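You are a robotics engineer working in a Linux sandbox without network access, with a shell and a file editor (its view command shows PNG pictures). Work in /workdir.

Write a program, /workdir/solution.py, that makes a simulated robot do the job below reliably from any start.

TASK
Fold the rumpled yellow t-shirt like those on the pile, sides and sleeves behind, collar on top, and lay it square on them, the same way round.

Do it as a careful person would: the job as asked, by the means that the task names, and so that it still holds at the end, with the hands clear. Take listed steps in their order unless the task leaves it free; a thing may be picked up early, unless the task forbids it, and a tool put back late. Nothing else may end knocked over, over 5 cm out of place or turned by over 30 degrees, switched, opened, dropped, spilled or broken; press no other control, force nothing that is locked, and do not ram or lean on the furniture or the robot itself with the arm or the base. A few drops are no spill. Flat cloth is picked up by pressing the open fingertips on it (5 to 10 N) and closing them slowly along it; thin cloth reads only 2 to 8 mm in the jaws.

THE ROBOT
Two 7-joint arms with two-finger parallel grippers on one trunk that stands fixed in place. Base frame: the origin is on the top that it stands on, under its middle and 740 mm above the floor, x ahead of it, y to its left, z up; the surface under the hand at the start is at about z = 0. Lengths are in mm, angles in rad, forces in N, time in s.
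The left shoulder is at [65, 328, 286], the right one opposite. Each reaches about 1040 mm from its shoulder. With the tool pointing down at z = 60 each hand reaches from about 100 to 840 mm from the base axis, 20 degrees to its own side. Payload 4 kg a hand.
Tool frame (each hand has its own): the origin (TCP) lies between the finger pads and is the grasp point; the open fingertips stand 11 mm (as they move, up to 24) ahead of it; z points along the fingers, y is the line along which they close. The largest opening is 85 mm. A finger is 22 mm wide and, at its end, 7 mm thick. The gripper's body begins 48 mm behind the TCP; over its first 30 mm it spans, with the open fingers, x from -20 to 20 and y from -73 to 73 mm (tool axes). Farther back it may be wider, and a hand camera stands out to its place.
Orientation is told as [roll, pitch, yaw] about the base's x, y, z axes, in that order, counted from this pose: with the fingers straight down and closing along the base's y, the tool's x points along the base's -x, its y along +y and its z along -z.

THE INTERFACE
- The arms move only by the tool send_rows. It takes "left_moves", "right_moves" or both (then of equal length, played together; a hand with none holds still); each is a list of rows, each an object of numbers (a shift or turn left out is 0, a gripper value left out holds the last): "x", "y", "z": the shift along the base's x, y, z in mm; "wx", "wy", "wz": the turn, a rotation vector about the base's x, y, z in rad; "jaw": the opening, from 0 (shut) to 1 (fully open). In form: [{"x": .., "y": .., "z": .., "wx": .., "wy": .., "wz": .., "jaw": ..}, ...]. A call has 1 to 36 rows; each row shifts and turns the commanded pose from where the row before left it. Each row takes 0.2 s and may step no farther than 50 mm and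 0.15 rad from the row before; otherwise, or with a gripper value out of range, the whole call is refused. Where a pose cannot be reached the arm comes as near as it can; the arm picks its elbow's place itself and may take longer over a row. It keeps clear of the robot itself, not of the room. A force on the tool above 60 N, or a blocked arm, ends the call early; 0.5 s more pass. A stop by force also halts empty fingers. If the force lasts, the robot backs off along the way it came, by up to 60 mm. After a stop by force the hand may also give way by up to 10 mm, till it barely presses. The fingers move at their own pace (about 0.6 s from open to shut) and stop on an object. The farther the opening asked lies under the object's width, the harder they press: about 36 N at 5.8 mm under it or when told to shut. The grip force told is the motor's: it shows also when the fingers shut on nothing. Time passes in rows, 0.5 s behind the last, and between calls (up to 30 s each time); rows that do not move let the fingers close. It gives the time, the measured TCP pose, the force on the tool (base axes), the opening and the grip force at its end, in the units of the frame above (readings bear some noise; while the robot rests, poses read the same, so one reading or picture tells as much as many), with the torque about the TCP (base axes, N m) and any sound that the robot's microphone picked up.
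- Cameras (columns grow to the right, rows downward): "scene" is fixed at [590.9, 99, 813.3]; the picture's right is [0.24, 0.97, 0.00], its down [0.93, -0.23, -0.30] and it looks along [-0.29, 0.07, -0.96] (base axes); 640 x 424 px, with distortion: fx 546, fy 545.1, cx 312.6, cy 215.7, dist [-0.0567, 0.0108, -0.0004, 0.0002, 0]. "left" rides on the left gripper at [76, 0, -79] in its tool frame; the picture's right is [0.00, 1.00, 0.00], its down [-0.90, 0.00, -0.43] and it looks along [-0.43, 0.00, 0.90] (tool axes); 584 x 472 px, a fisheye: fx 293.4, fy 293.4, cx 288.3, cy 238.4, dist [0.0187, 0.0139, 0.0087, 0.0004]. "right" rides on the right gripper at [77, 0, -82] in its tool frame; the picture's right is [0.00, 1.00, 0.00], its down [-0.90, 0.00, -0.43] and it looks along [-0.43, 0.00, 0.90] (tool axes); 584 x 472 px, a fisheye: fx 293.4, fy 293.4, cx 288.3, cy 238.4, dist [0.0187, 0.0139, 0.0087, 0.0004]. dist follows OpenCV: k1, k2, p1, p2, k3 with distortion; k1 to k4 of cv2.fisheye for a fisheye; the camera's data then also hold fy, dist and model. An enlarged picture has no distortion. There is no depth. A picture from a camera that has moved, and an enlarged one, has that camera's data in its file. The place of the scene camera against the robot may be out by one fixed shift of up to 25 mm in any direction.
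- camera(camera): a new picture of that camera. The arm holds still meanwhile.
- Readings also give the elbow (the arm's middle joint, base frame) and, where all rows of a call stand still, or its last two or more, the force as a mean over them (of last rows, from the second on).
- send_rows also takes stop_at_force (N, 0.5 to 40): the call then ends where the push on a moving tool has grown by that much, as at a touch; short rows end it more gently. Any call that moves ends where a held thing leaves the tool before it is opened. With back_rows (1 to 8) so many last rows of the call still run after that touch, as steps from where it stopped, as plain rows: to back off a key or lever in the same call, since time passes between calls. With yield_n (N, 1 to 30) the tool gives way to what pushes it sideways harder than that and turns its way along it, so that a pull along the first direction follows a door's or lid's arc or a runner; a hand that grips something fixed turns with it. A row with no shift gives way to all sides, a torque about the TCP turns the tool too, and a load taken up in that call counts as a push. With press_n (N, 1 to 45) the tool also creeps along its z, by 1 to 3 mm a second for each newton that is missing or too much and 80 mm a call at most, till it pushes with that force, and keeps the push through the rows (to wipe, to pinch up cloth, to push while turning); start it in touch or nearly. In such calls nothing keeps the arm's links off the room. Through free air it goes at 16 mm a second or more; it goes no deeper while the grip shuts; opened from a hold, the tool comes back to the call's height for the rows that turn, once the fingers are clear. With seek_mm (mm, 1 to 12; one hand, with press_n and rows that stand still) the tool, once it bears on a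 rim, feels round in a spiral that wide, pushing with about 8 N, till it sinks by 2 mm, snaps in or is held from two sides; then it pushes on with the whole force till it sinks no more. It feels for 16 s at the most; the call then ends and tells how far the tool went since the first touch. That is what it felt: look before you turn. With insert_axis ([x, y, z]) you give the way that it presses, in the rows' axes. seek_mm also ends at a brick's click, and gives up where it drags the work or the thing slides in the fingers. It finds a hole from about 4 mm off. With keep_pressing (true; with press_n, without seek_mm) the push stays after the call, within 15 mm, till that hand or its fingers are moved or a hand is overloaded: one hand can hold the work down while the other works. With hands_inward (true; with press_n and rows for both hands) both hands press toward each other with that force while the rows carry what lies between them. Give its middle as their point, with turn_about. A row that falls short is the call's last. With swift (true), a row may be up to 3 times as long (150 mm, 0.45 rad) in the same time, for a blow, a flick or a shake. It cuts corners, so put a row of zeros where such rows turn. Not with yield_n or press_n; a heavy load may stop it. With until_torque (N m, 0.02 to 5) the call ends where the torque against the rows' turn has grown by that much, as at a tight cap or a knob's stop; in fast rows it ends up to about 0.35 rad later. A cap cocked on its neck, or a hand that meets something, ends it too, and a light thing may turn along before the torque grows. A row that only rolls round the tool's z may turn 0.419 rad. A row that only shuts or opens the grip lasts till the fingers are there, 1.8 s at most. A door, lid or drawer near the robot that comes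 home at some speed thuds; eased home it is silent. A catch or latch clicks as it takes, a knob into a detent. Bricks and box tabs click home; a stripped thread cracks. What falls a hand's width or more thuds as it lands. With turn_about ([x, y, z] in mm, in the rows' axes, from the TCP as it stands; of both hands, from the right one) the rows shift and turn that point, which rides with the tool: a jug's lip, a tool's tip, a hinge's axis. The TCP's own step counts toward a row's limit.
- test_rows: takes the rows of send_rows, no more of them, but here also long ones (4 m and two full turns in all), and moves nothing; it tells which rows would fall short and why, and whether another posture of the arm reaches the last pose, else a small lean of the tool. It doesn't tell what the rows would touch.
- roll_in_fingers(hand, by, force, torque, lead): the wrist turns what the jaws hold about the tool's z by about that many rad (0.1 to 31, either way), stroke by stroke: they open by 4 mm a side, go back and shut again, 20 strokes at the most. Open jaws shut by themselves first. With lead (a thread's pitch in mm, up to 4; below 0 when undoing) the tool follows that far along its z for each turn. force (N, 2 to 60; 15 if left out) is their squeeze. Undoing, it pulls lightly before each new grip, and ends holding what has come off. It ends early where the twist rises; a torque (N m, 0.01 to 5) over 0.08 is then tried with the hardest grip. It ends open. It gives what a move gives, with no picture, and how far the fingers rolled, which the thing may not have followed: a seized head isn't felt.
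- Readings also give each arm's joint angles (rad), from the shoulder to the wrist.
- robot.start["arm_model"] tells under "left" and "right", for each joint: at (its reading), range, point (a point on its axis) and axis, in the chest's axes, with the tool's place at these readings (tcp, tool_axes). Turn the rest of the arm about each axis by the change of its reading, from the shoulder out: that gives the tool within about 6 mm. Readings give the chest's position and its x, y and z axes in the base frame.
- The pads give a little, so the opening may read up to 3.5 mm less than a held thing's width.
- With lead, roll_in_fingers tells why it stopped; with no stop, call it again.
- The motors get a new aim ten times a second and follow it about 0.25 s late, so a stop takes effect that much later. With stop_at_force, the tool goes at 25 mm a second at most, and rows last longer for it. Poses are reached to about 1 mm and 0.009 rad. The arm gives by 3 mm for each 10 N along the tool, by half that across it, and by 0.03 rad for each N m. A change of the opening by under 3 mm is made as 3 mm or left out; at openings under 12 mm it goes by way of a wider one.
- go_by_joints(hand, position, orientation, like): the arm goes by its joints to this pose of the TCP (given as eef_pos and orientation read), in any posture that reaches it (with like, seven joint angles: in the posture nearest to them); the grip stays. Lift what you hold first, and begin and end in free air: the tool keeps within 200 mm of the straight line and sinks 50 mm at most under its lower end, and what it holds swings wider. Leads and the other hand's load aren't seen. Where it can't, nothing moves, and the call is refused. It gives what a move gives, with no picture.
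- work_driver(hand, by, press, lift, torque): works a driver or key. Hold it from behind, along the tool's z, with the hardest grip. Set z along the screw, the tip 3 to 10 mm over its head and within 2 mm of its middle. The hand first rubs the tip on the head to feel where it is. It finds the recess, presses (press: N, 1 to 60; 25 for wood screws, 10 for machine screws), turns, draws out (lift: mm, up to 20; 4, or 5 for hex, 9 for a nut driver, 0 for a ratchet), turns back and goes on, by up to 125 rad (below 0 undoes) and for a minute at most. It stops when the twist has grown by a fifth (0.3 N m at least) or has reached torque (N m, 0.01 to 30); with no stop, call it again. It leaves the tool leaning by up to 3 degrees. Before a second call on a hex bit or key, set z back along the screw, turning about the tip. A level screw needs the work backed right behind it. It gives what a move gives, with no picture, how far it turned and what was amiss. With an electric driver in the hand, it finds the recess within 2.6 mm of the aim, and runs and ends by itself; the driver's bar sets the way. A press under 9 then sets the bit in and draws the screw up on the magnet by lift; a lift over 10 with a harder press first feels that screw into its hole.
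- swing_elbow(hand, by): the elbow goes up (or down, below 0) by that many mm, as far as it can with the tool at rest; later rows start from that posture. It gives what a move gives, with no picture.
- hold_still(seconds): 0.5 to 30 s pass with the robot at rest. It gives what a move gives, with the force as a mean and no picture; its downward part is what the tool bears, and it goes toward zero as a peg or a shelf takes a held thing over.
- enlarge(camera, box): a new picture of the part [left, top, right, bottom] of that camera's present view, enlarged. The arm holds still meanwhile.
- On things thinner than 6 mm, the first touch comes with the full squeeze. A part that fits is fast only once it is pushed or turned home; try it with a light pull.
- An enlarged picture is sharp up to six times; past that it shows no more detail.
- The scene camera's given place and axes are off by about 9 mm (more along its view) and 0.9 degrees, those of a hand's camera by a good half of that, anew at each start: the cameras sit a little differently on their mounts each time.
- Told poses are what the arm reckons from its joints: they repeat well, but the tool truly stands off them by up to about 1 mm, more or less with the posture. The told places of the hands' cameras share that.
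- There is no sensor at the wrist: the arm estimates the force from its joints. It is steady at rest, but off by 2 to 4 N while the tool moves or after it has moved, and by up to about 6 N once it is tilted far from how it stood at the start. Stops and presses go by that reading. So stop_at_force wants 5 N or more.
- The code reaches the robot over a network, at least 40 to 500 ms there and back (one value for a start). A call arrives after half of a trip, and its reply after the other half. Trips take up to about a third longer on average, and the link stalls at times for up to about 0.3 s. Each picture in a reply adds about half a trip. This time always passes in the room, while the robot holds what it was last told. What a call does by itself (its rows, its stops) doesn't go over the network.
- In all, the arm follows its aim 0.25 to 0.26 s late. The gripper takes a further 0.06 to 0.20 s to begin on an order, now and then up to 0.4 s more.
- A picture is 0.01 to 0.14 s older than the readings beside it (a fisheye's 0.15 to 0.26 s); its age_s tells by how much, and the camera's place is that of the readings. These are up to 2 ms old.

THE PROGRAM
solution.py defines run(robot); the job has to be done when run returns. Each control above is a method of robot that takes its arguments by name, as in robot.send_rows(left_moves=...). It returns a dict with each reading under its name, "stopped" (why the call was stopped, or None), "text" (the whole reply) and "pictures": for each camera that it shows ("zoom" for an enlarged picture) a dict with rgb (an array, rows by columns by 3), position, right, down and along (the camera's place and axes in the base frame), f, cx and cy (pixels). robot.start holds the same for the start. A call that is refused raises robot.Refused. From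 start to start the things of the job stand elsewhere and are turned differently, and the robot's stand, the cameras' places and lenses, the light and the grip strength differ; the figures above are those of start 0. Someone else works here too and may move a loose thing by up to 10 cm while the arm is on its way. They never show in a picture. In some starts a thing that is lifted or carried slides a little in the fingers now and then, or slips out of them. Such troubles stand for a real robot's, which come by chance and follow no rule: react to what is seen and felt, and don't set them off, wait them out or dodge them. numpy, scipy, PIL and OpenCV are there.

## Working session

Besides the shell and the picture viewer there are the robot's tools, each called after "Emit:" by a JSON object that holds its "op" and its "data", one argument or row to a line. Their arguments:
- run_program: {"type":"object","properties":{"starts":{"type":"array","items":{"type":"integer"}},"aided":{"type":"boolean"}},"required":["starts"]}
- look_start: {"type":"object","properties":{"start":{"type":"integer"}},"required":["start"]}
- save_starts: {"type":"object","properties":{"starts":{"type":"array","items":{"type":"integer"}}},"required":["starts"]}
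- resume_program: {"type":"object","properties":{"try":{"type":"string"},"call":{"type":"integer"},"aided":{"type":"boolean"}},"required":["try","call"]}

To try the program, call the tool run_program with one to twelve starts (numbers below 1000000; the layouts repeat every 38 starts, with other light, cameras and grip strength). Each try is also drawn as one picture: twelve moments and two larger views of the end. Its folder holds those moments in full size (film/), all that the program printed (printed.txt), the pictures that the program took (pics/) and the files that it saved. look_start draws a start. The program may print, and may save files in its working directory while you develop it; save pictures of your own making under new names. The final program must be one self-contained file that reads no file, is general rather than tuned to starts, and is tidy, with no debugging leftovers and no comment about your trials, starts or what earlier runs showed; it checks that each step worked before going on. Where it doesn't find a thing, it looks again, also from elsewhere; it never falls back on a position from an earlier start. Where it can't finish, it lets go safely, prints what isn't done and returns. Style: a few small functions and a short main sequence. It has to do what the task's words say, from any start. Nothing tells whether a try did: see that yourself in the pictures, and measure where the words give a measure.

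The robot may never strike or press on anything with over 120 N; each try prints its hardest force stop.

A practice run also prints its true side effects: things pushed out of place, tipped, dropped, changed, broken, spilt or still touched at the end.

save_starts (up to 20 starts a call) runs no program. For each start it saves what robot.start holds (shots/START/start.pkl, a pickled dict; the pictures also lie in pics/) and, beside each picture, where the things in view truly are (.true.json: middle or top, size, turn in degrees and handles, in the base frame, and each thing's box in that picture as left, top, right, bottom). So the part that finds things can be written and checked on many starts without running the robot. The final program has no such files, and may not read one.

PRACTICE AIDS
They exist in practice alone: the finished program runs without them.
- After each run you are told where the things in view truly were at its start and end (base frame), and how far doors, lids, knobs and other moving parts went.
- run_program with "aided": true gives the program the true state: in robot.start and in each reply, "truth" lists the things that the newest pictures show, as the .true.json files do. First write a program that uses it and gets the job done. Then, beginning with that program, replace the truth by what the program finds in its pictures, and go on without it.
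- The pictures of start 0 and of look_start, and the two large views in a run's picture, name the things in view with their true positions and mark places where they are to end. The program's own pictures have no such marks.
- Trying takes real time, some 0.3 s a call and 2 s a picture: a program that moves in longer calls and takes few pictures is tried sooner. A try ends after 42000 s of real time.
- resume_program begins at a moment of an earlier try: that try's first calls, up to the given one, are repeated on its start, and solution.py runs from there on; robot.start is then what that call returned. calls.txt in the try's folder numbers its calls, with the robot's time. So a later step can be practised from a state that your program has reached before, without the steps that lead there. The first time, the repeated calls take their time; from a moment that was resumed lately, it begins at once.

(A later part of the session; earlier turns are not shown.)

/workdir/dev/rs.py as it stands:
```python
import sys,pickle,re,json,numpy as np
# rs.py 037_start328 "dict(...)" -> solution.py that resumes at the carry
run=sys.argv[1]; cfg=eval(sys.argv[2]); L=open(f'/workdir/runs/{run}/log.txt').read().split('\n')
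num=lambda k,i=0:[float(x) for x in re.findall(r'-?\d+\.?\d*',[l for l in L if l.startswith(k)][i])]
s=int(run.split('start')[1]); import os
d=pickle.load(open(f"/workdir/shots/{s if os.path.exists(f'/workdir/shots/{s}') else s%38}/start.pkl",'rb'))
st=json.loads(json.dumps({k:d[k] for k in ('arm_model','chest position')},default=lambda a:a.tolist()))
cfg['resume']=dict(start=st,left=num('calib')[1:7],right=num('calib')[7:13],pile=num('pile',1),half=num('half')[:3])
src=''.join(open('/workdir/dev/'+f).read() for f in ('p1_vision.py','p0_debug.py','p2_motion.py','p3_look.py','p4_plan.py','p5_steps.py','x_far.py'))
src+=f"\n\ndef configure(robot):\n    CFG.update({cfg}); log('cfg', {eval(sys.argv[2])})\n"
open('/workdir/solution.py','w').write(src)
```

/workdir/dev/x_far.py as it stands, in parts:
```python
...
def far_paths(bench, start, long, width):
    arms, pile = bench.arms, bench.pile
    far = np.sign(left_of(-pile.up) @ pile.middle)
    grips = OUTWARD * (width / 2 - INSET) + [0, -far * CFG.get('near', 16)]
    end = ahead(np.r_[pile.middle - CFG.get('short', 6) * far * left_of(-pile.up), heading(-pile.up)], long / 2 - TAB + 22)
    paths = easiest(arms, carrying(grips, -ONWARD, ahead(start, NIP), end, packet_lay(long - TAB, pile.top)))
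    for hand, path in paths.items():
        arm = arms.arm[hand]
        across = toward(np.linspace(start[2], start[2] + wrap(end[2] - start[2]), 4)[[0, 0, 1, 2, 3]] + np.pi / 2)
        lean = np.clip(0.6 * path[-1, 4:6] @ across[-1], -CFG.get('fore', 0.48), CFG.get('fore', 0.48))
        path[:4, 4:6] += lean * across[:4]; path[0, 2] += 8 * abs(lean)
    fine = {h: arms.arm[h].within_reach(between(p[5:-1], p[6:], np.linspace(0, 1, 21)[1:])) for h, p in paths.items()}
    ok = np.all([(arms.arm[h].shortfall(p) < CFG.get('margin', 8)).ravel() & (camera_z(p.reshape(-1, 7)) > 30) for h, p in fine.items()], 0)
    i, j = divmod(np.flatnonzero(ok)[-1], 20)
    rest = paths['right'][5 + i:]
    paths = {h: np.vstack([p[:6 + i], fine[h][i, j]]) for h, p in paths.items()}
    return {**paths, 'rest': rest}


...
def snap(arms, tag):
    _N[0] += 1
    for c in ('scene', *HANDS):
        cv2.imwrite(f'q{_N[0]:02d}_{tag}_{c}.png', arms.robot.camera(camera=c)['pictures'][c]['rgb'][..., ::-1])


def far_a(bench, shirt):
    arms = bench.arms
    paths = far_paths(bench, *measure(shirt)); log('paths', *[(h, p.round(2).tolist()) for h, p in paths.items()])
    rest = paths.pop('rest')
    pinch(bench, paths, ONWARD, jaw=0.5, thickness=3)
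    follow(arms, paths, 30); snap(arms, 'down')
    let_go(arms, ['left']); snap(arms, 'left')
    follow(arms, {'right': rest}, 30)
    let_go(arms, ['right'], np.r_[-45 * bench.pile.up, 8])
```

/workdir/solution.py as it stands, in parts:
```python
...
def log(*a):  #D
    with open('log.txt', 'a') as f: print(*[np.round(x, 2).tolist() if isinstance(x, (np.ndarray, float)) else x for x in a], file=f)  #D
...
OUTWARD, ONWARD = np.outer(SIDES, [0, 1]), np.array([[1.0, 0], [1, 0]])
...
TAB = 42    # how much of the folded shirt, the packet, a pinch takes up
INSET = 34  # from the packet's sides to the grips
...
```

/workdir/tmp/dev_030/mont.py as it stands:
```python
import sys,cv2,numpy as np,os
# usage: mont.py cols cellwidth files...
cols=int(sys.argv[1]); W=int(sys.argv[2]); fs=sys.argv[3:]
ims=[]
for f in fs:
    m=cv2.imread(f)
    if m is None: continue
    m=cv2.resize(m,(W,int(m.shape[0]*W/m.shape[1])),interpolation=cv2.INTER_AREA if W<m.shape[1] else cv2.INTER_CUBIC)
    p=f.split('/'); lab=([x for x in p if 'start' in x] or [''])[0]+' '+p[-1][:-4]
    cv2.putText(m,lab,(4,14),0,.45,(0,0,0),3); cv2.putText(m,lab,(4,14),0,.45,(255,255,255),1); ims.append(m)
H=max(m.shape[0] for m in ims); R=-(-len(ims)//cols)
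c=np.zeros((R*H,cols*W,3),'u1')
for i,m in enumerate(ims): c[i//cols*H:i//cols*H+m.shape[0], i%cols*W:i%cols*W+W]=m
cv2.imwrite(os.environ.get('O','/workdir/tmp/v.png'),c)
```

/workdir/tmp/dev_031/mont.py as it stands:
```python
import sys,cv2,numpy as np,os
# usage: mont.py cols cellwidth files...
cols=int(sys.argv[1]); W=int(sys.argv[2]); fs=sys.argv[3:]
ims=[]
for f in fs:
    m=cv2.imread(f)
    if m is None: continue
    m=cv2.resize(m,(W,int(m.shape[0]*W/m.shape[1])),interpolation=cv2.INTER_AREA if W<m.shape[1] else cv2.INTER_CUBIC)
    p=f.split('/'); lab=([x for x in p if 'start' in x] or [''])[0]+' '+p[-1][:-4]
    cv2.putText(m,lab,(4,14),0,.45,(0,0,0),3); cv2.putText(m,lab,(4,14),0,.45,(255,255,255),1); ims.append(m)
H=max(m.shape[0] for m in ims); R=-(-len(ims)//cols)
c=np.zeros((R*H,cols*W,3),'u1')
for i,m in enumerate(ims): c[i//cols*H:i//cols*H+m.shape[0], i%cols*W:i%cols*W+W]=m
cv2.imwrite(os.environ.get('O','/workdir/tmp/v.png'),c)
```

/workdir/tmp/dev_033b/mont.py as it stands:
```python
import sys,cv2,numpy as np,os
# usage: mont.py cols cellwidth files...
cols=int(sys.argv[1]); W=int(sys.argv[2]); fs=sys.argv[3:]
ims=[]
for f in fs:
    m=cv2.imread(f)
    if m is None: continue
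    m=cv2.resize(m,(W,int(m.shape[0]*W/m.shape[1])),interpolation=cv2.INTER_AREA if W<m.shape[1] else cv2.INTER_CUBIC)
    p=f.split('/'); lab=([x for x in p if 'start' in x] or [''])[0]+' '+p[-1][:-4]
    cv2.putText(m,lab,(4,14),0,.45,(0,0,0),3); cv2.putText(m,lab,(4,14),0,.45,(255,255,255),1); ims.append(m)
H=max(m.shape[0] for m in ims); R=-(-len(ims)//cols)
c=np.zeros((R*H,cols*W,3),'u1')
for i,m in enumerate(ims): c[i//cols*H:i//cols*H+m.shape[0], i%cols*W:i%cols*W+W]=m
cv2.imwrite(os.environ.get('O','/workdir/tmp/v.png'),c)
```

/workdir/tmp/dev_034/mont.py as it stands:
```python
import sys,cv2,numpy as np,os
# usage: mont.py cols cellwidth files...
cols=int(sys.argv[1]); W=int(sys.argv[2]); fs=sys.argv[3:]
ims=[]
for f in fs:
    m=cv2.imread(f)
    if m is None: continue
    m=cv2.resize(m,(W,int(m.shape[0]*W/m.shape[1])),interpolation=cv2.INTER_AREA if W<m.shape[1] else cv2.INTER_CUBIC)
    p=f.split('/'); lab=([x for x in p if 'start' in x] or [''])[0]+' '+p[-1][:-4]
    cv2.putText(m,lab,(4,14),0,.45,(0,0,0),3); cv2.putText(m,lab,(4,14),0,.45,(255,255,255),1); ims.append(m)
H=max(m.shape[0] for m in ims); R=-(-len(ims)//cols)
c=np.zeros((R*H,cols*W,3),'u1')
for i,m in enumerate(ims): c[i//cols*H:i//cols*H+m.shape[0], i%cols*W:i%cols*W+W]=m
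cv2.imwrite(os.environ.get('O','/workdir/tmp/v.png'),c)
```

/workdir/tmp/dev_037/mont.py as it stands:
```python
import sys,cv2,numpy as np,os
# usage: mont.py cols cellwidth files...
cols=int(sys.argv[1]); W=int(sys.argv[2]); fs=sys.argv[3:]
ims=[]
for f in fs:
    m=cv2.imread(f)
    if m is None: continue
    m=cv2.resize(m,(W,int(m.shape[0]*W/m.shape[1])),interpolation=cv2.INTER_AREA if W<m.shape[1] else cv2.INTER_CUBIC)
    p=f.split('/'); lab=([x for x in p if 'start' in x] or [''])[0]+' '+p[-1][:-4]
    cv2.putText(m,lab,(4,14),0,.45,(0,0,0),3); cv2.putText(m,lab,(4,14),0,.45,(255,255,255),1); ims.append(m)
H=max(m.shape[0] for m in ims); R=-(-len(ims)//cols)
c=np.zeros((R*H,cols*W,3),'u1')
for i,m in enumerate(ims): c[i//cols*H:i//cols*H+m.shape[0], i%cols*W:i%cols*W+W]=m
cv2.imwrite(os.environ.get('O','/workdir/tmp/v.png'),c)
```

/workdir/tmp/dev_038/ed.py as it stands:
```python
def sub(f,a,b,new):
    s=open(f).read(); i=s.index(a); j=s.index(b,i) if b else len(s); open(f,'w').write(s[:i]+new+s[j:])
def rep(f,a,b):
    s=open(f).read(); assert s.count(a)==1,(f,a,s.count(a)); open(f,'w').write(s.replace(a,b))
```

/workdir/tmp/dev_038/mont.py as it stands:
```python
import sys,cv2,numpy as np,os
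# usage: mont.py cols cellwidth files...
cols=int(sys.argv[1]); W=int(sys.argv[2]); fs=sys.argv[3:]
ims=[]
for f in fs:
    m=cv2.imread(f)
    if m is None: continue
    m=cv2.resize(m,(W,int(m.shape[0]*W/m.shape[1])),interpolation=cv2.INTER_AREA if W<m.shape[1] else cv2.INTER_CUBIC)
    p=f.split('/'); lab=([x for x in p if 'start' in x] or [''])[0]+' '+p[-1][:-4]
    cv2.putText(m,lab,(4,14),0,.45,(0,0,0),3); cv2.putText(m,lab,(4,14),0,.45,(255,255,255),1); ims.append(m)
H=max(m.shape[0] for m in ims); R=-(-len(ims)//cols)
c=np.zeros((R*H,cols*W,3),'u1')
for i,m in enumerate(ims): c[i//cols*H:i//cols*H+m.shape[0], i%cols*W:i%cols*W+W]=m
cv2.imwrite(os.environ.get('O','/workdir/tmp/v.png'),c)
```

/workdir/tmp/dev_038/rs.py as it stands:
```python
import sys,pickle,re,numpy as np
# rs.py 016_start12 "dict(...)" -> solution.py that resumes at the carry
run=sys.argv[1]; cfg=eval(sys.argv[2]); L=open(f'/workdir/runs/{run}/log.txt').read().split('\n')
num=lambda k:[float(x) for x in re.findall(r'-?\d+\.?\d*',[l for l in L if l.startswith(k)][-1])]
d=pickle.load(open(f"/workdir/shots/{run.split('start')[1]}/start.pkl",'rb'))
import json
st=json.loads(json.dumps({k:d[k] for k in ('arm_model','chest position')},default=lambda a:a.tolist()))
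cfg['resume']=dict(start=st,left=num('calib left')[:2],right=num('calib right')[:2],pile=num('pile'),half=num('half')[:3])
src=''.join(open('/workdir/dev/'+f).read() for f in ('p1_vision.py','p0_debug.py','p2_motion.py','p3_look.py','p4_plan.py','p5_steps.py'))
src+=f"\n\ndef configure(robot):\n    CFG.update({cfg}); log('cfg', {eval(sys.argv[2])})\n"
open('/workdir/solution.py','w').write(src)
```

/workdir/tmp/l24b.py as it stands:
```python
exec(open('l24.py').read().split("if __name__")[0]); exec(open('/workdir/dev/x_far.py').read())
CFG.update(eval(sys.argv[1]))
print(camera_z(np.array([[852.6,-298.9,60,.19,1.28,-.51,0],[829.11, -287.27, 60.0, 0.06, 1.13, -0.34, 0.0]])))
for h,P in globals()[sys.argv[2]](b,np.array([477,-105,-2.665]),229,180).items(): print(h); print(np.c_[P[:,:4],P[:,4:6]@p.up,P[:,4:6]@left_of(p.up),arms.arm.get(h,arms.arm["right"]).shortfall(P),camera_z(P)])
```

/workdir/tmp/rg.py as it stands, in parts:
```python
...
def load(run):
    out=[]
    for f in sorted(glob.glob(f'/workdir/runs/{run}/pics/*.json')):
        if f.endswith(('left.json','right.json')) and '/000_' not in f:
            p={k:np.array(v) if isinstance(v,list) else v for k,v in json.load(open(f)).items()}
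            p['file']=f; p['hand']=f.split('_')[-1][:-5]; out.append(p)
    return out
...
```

```bash
cd /workdir; grep -A30 "^paths" runs/039_start328/log.txt | cut -c1-330 | tail -n +2; python3 dev/mont.py 3 520 runs/039_start328/z_end1.png runs/039_start328/z_side1.png runs/039_start328/q*left.png runs/039_start328/q*right.png
```

```text
  travel[36] t=281.6 r=1125 l:[427, -41, 131] F[0, -1, -1] w42.0 q-0.9,2.6 r:[475, -141, 130] F[-1, 0, 2] w42.4 q-0.5,-2.4
  travel[1] t=282.6 r=1126 l:[427, -41, 131] F[0, -1, 0] w42.0 q-0.9,2.6 r:[475, -141, 130] F[-1, 0, 2] w42.4 q-0.5,-2.4
  pinch[3] t=284.7 r=1142 l:[426, -40, 31] F[0, -2, 2] w42.4 q-0.0,2.4 r:[476, -140, 31] F[-2, 0, 5] w42.4 q-0.4,-2.6
  pinch[9] t=292.7 r=1309 l:[430, -44, 29] F[-1, 0, 8] w6.1 q0.0,2.4 r:[477, -138, 31] F[-2, 3, 7] w7.2 q-0.4,-2.6
  follow[36] t=301.7 r=1479 l:[882, -187, 162] F[3, -1, -2] w4.0 q-0.2,1.3 r:[997, -200, 164] F[-4, 0, 1] w6.5 q-1.7,0.3
  follow[3] t=303.2 r=1514 l:[883, -223, 115] F[3, 0, -1] w4.0 q-0.2,0.7 r:[998, -239, 122] F[-4, 0, 3] w6.5 q-1.7,0.4
  let_go[2] t=306.7 r=1609 l:[845, -214, 121] F[0, -1, -1] w27.9 q-0.1,0.5 r:[999, -238, 122] F[-1, -1, 1] w6.5 q-1.7,0.4
  let_go[2] t=307.9 r=1632 l:[845, -198, 209] F[0, 0, -1] w27.9 q-0.1,0.5 r:[999, -238, 122] F[-1, -1, 1] w6.5 q-1.7,0.4
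  follow[4] t=311.1 r=1683 l:[845, -199, 211] F[0, -1, 1] w27.9 q-0.1,0.5 r:[1002, -292, 70] F[-1, 2, 3] w6.5 q-1.8,0.6
  let_go[3] t=312.7 r=1705 l:[845, -199, 211] F[0, -1, 1] w27.9 q-0.1,0.5 r:[1003, -338, 75] F[-1, -1, 0] w28.3 q-1.9,0.8
  let_go[2] t=313.9 r=1715 l:[845, -199, 210] F[0, -1, 1] w27.9 q-0.1,0.5 r:[1003, -353, 166] F[-2, -1, 1] w28.3 q-1.8,0.6
  travel[36] t=322.3 r=1722 l:[389, 380, 400] F[-1, -3, -1] w85.1 q-0.3,0.1 r:[390, -380, 400] F[0, 1, 0] w85.1 q-1.6,-0.3
  travel[1] t=323.4 r=1723 l:[390, 380, 400] F[-1, -3, -1] w85.1 q-0.3,0.1 r:[390, -380, 400] F[0, 1, 0] w85.1 q-1.6,-0.3
  travel[13] t=334.1 r=1733 l:[674, 76, 310] F[-1, -2, 0] w85.1 q-0.1,-0.4 r:[646, -321, 356] F[-2, 0, 2] w85.1 q-0.0,-0.2
   TRUE inspect name=yellow t-shirt centre=[991.0, -197.0, 54.0] corners=[[906.0, -289.0, 50.0], [1066.0, -308.0, 58.0], [1092.0, -79.0, 24.0], [896.0, -66.0, 35.0]] top_z=87.0 own_corners=[[915.0, -152.0, 48.0], [1091.0, -171.0, 39.0], [1038.0, -170.0, 51.0], [975.0, -141.0, 50.0]] lies_open=0.33 neck=[1004.0, -66.0, 28.0]
end [-62.65, 91.07] [-113.63, 114.87] loose 26.05 fill 0.73
   TRUE end name=yellow t-shirt centre=[991.0, -197.0, 54.0] corners=[[906.0, -289.0, 50.0], [1066.0, -308.0, 58.0], [1092.0, -79.0, 24.0], [896.0, -66.0, 35.0]] top_z=87.0 own_corners=[[915.0, -152.0, 48.0], [1091.0, -171.0, 39.0], [1038.0, -170.0, 51.0], [975.0, -141.0, 50.0]] lies_open=0.33 neck=[1004.0, -66.0, 28.0]
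  travel[17] t=340.9 r=1744 l:[390, 380, 399] F[0, -2, 0] w85.1 q-0.2,0.1 r:[722, -210, 82] F[-3, -1, 1] w85.1 q0.1,-0.1
  travel[15] t=346.0 r=1751 l:[390, 380, 400] F[-1, -3, 0] w85.1 q-0.2,0.1 r:[390, -380, 400] F[0, 1, 1] w85.1 q-0.0,0.1
CRASH Traceback (most recent call last):
  File "solution.py", line 1291, in resumed
    inspect(b, s)
    ~~~~~~~^^^^^^
  File "solution.py", line 1204, in inspect
    raise Trouble('the shirt on the pile is not neat')
<run_path>.Trouble: the shirt on the pile is not neat
```

View /workdir/tmp/v.png

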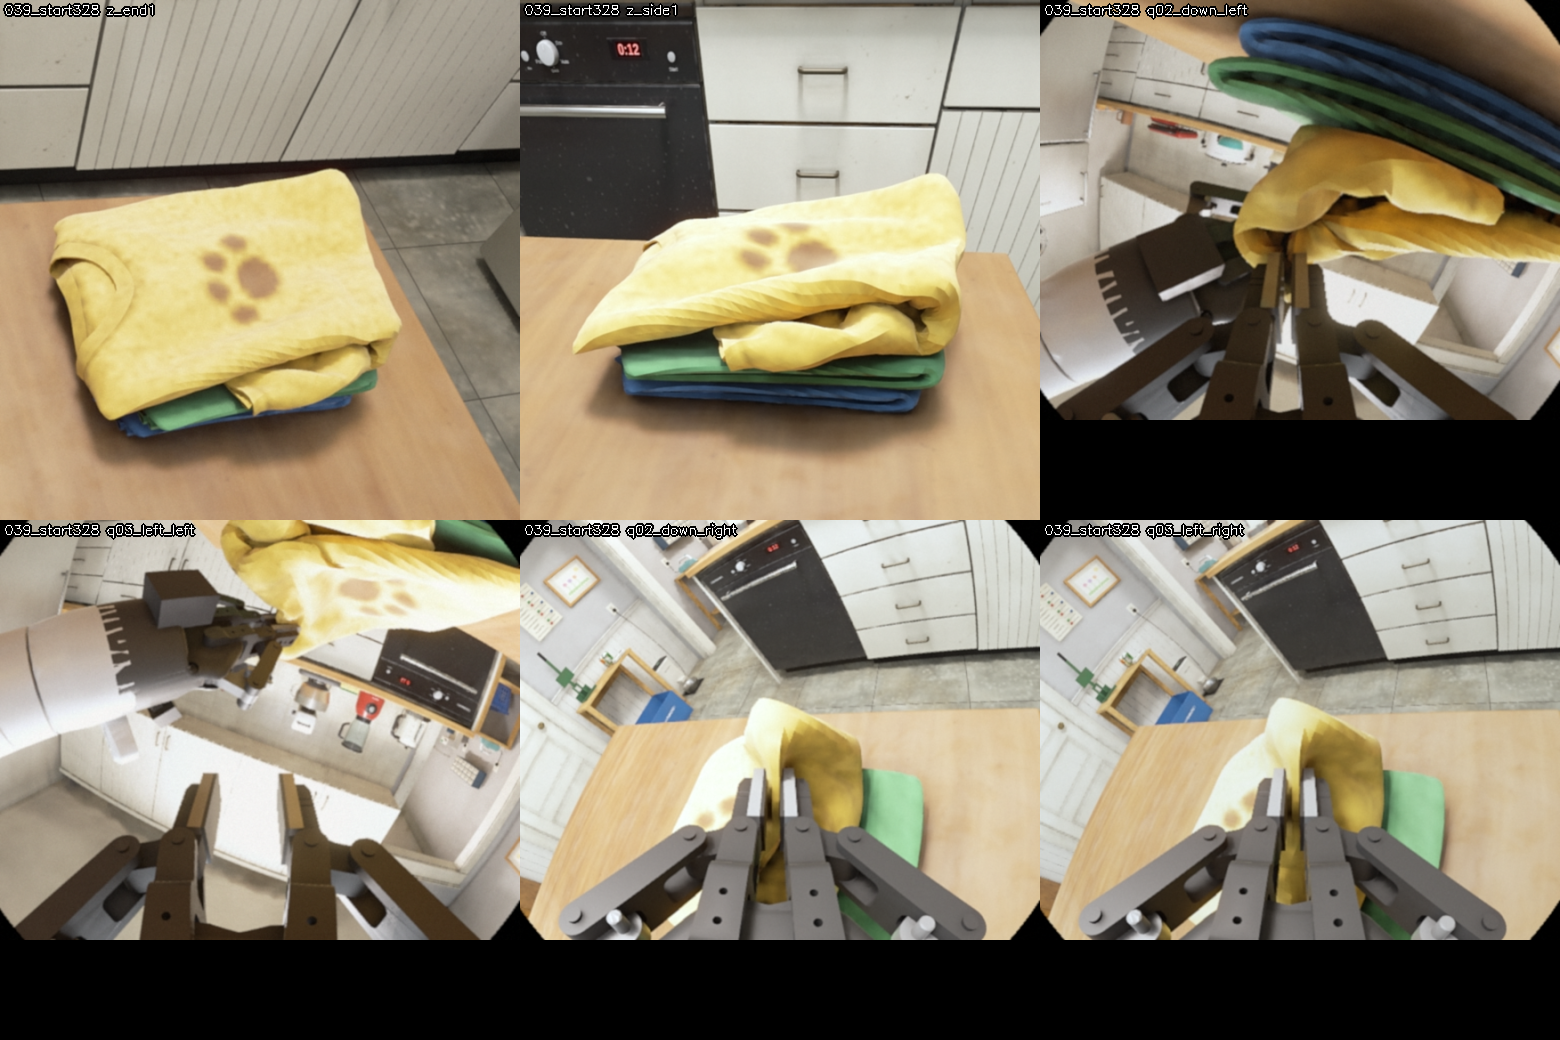

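```bash
cd /workdir/dev; python3 - <<'E'
from ed import *
f='x_far.py'
rep(f,"grips = OUTWARD * (width / 2 - INSET) +","grips = OUTWARD * (width / 2 - CFG.get('inset', INSET)) +")
rep(f,"long / 2 - TAB + 22)","long / 2 - TAB + CFG.get('shift', 22))")
rep(f,"; snap(arms, 'left')","")
E
python3 rs.py 037_start328 "dict(how='far_a',inset=29,near=11,fore=0.62,shift=32)"; cd ../tmp; python3 l24b.py "dict(inset=29,near=11,fore=0.62,shift=32)" far_paths
cat > /workdir/tmp/rv.sh <<'E'
cd /workdir; d=$(ls -d runs/* | tail -1); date; grep -A12 -E "^(paths|carry)" $d/log.txt | grep -E "pinch|follow|let_go|reach" | cut -c1-200; python3 - $d <<'P'
import sys,re,numpy as np
L=open(sys.argv[1]+'/log.txt').read(); S=open(sys.argv[1]+'/solution.py').read(); p=eval(re.search(r"'pile': (\[.*?\])",S).group(1))
m=re.findall(r'TRUE end name=yellow t-shirt centre=(\[.*?\]) corners=(\[\[.*?\]\]) top_z=(\S+) own_corners=(\[\[.*?\]\]) lies_open=(\S+) neck=(\[.*?\])',L)
c,k,tz,own,op,n=(np.array(eval(x)) for x in m[-1]); a=np.radians(p[5]); R=np.array([[np.cos(a),np.sin(a),0],[-np.sin(a),np.cos(a),0],[0,0,1]]); f=lambda v:((v-[*p[:2],0])@R.T).round().astype(int)
k=f(k); k=k[np.lexsort((k[:,1]>0,k[:,0]>0))]; print('corners',k.tolist(),'neck',f(n),'centre',f(c),'top',tz,'open',op,'own',f(own).tolist(),re.findall(r'^end .*',L,re.M))
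P
python3 dev/mont.py 4 400 $d/z_end1.png $d/z_side1.png $(ls $d/q*_left.png $d/q*_right.png 2>/dev/null)
E
```

```text
[16.92 33.28]
left
[[ 431.53  -47.45    9.96   -1.09   -0.56   -0.26  -87.45   49.63]
 [ 431.53  -47.45  268.     -1.05   -0.56   -0.26 -169.77  307.72]
 [ 578.79  -54.7   268.     -0.71   -0.28   -0.59 -203.08  306.05]
 [ 733.78  -68.67  268.     -0.34   -0.13   -1.14 -176.55  243.09]
 [ 898.43  -86.    253.      0.04    0.02   -1.05   -5.19  238.24]
 [ 899.39 -107.98  221.      0.04   -0.01   -1.06   -3.73  205.03]
 [ 902.74 -184.71  176.2     0.04   -0.2    -1.18   -1.36  143.83]
 [ 904.94 -235.18  120.88    0.04   -0.43   -1.4     5.24   59.53]]
right
[[ 487.5  -155.85    9.96    2.05   -0.56   -0.26 -222.23  137.95]
 [ 487.5  -155.85  268.      2.05   -0.56   -0.26 -111.45  395.99]
 [ 670.92 -134.68  268.      2.43   -0.28   -0.59 -155.13  393.76]
 [ 848.97 -108.85  268.      2.81    0.2    -0.99 -158.61  376.38]
 [1020.31  -80.68  253.      3.19    0.82   -1.05   -1.74  335.13]
 [1021.27 -102.66  221.      3.19    0.8    -1.03   -2.    306.24]
 [1024.62 -179.39  176.2     3.19    0.71   -1.02   -2.86  268.24]
 [1026.83 -229.86  120.88    3.19    0.66   -1.05   -4.31  214.97]]
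rest
[[1024.62 -179.39  176.2     3.19    0.71   -1.02   -2.86  268.24]
 [1028.3  -263.51   84.      3.19    0.63   -1.07   -1.53  179.25]
 [1029.52 -291.48   60.      3.19    0.6    -1.12   -1.38  154.45]]
```

Emit:
{"op": "resume_program", "data": {
  "try": "037_start328",
  "call": 98,
  "aided": true
}}

```text
start 328: the program ran to its end; ended at 353 s after 40 calls; force stops 0; side effects: none; picture: runs/040_start328/film.png
truly, at the start (base frame, mm): yellow t-shirt middle [602.0, -162.0, 32.0], its own corners (two of the hem, then the upper outer ends) [[569.0, -90.0, 1.0], [603.0, -155.0, 1.0], [528.0, -244.0, 1.0], [654.0, -83.0, 1.0]], the middle of its top edge [611.0, -248.0, 5.0], 21% lying open
truly, at the end (base frame, mm): yellow t-shirt middle [906.0, -232.0, 41.0], its own corners (two of the hem, then the upper outer ends) [[779.0, -238.0, 2.0], [905.0, -232.0, 28.0], [909.0, -217.0, 41.0], [772.0, -186.0, 7.0]], the middle of its top edge [843.0, -196.0, 6.0], 27% lying open
```

```bash
bash /workdir/tmp/rv.sh
```

```text
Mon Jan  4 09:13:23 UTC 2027
  pinch[3] t=285.9 r=47 l:[424, -37, 30] F[0, -1, 1] w42.0 q1.9,1.9 r:[480, -145, 30] F[-2, 0, 5] w42.4 q-0.4,-2.7
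  pinch[9] t=289.9 r=136 l:[427, -41, 29] F[-1, -2, 7] w5.1 q1.9,1.9 r:[480, -144, 32] F[-1, 1, 7] w6.8 q-0.4,-2.7
  follow[36] t=294.0 r=209 l:[555, -48, 284] F[2, -3, 0] w4.8 q1.6,2.2 r:[655, -131, 285] F[-4, 2, 0] w6.1 q-0.6,-1.8 left hand out of reach, approached as far as the arm can: row 16 (row 16: joint 1 
  follow[23] t=295.1 r=226 l:[559, -48, 284] F[5, -5, 0] w4.8 q1.6,2.2 r:[674, -125, 286] F[-8, 2, 1] w6.1 q-0.6,-1.8 left hand out of reach, approached as far as the arm can: row 1 (row 1: joint 1 at
  follow[21] t=296.1 r=241 l:[564, -48, 285] F[13, -7, -1] w4.8 q1.6,2.2 r:[694, -119, 284] F[-15, 6, 2] w6.1 q-0.6,-1.7 left hand out of reach, approached as far as the arm can: row 1 (row 1: joint 1
  follow[18] t=297.1 r=256 l:[572, -47, 285] F[22, -11, -2] w4.8 q1.6,2.2 r:[715, -114, 280] F[-23, 9, 2] w6.1 q-0.6,-1.7 left hand out of reach, approached as far as the arm can: row 1 (row 1: joint 
  follow[15] t=298.1 r=271 l:[578, -45, 285] F[26, -12, -2] w4.4 q1.7,2.2 r:[736, -116, 273] F[-29, 10, 3] w6.1 q-0.7,-1.6 left hand out of reach, approached as far as the arm can: row 1 (row 1: joint
  follow[14] t=299.2 r=289 l:[580, -46, 284] F[27, -11, -3] w4.0 q1.7,2.2 r:[755, -125, 264] F[-29, 11, 3] w6.1 q-0.7,-1.5 left hand out of reach, approached as far as the arm can: row 1 (row 1: joint
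  let_go[2] t=302.9 r=352 l:[543, -37, 316] F[0, -2, 0] w27.9 q1.6,2.2 r:[771, -144, 263] F[-2, -1, 1] w6.1 q-0.6,-1.6
  let_go[2] t=304.1 r=368 l:[543, -22, 406] F[-1, -1, 0] w27.9 q1.5,2.4 r:[771, -143, 263] F[-2, -1, 1] w6.1 q-0.6,-1.6
corners [[-108, -47, 53], [-91, -62, 69], [-67, 196, 11], [80, 181, 7]] neck [  1 139   6] centre [-39  78  41] top 91.0 open 0.27 own [[-38, 206, 2], [-39, 79, 28], [-24, 75, 41], [15, 210, 7]] ['end [-0.2, 199.52] [-110.39, 53.97] loose 27.98 fill 0.68']
```

View /workdir/tmp/v.png

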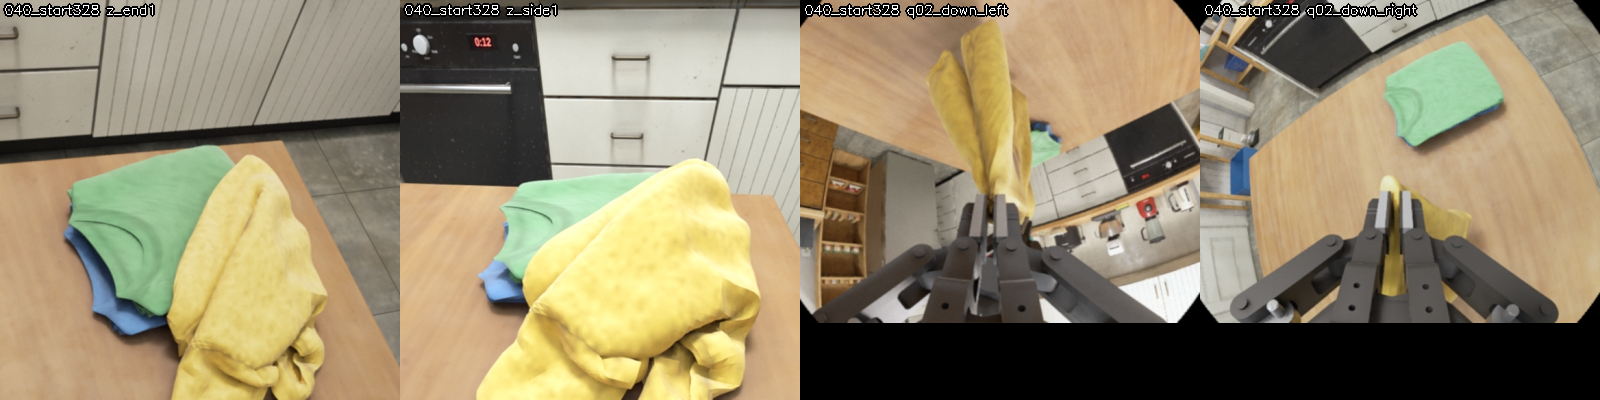

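```bash
cd /workdir; grep -v "^paths" runs/040_start328/log.txt | sed -n 1,16p | cut -c1-330; python3 - <<'E'
import pickle,glob,re
d=pickle.load(open('/workdir/shots/328/start.pkl','rb')); print(d['arm_model']['left']['range'])
for f in sorted(glob.glob('/workdir/runs/03[47]*/log.txt')):
    ctx=''
    for l in open(f):
        if l.startswith(('track','tips','way')): ctx=' '.join(l.split()[:2])
        if 'out of reach' in l and 'start328' not in f: print(f[14:27],ctx,l.split()[0],re.findall(r'q\S+',l)[:2],re.search(r'(\w+) hand out',l).group(1),l[l.index('can:')+4:][:100].strip())
E
```

```text
cfg {'how': 'far_a', 'inset': 29, 'near': 11, 'fore': 0.62, 'shift': 32}
  travel[36] t=265.4 r=18 l:[391, 380, 400] F[-1, -2, 0] w84.7 q-0.3,0.1 r:[389, -379, 400] F[-2, 1, 0] w84.7 q0.2,0.2
  travel[10] t=271.7 r=24 l:[264, 126, 425] F[0, -1, 0] w84.7 q-0.4,0.0 r:[182, -306, 440] F[0, 1, 1] w84.7 q-0.0,-0.1
   TRUE resumed name=yellow t-shirt centre=[386.0, -155.0, 14.0] corners=[[246.0, -123.0, 8.0], [326.0, -288.0, 4.0], [507.0, -191.0, 19.0], [435.0, -34.0, 17.0]] top_z=50.0 own_corners=[[283.0, -159.0, 13.0], [337.0, -230.0, 16.0], [401.0, -199.0, 11.0], [368.0, -123.0, 18.0]] lies_open=0.28 neck=[276.0, -204.0, 3.0]
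packet [465.85, -82.33, -140.84] [-6.42, -105.05] [242.55, 109.49] [[-69.0, -73.0, -76.0, -81.0, -85.0, -88.0, -92.0, -96.0, -99.0, -102.0], [105.0, 109.0, 107.0, 103.0, 99.0, 95.0, 92.0, 88.0, 88.0, 86.0]]
packet [477.83, -105.49, -153.11] [-0.0, -91.25] [233.11, 93.73] [[5.0, 227.0], [1.0, 221.0], [6.0, 224.0]]
  travel[36] t=283.5 r=38 l:[426, -37, 131] F[0, 0, -1] w42.0 q1.7,2.1 r:[478, -145, 130] F[-3, 0, 1] w42.4 q-0.5,-2.5
  travel[1] t=284.5 r=40 l:[426, -37, 131] F[0, 0, -1] w42.0 q1.7,2.1 r:[479, -146, 130] F[-3, 0, 1] w42.4 q-0.5,-2.5
  pinch[3] t=285.9 r=47 l:[424, -37, 30] F[0, -1, 1] w42.0 q1.9,1.9 r:[480, -145, 30] F[-2, 0, 5] w42.4 q-0.4,-2.7
  pinch[9] t=289.9 r=136 l:[427, -41, 29] F[-1, -2, 7] w5.1 q1.9,1.9 r:[480, -144, 32] F[-1, 1, 7] w6.8 q-0.4,-2.7
  follow[36] t=294.0 r=209 l:[555, -48, 284] F[2, -3, 0] w4.8 q1.6,2.2 r:[655, -131, 285] F[-4, 2, 0] w6.1 q-0.6,-1.8 left hand out of reach, approached as far as the arm can: row 16 (row 16: joint 1 at its end (1 is at the shoulder); short by 10.0 mm and 0.035 rad)
  follow[23] t=295.1 r=226 l:[559, -48, 284] F[5, -5, 0] w4.8 q1.6,2.2 r:[674, -125, 286] F[-8, 2, 1] w6.1 q-0.6,-1.8 left hand out of reach, approached as far as the arm can: row 1 (row 1: joint 1 at its end (1 is at the shoulder); short by 18.0 mm and 0.07 rad)
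  follow[21] t=296.1 r=241 l:[564, -48, 285] F[13, -7, -1] w4.8 q1.6,2.2 r:[694, -119, 284] F[-15, 6, 2] w6.1 q-0.6,-1.7 left hand out of reach, approached as far as the arm can: row 1 (row 1: joint 1 at its end (1 is at the shoulder); short by 23.0 mm and 0.052 rad)
  follow[18] t=297.1 r=256 l:[572, -47, 285] F[22, -11, -2] w4.8 q1.6,2.2 r:[715, -114, 280] F[-23, 9, 2] w6.1 q-0.6,-1.7 left hand out of reach, approached as far as the arm can: row 1 (row 1: joint 1 at its end (1 is at the shoulder); short by 24.0 mm and 0.052 rad)
  follow[15] t=298.1 r=271 l:[578, -45, 285] F[26, -12, -2] w4.4 q1.7,2.2 r:[736, -116, 273] F[-29, 10, 3] w6.1 q-0.7,-1.6 left hand out of reach, approached as far as the arm can: row 1 (row 1: joint 1 at its end (1 is at the shoulder); short by 27.0 mm and 0.07 rad)
  follow[14] t=299.2 r=289 l:[580, -46, 284] F[27, -11, -3] w4.0 q1.7,2.2 r:[755, -125, 264] F[-29, 11, 3] w6.1 q-0.7,-1.5 left hand out of reach, approached as far as the arm can: row 1 (row 1: joint 1 at its end (1 is at the shoulder); short by 25.0 mm and 0.07 rad)
[[-3.05433, 3.05433], [-2.19911, 2.19911], [-3.05433, 3.05433], [0.03491, 2.53073], [-3.05433, 3.05433], [-2.04204, 2.04204], [-3.05433, 3.05433]]
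034_start132/ track lay_out follow[1] ['q-0.2,-0.6', 'q-0.4,-0.5'] right row 1 (row 1: the arm would meet the robot's body; short by 12.0 mm and 0.0 rad)
037_start317/ track take_off follow[36] ['q-0.7,2.3', 'q-0.1,-0.2'] left row 9 (row 9: the arm would meet the other arm; short by 35.0 mm and 0.035 rad)
037_start317/ track stack let_go[3] ['q-0.5,0.9', 'q-1.2,0.6'] left row 2 (row 2: joint 4 at its end (1 is at the shoulder); short by 6.0 mm and 0.0 rad)
```

```bash
cd /workdir; cp tmp/final_038.py solution.py; wc -l solution.py; ls dev tmp | head -150; diff -rq dev tmp/dev_038 | head
```

```text
1183 solution.py
dev:
callno.py
e10.py
e11.py
e2.py
e3.py
e4.py
e5.py
e6.py
e7.py
e8.py
e9.py
ed.py
final.py
last.sh
lib0.py
mk.py
mont.py
old
p0_debug.py
p1_vision.py
p2_motion.py
p3_look.py
p4_plan.py
p5_steps.py
rs.py
x_far.py

tmp:
as.py
benches.pkl
benches.py
bn.py
cal.py
col.py
crop.py
dev_009
dev_012
dev_014
dev_015
dev_022
dev_030
dev_031
dev_033b
dev_034
dev_037
dev_038
ends.py
ex.py
fill.py
final_038.py
geo.py
hems.pkl
hems.py
hems2.py
hems_l.py
iou.py
judge.py
l24.py
l24b.py
lab.py
layouts.pkl
log.txt
lv.py
ma.png
mb.png
mock.py
nk.py
opens.pkl
pair.py
plan.py
pr.py
rg.py
rg2.py
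rv.sh
sh.npy
sh.py
stage.py
states.pkl
states.py
sv.py
t1.py
to.py
v.png
v1.png
v2.png
y_hang.png
Files dev/rs.py and tmp/dev_038/rs.py differ
Only in dev: x_far.py
```

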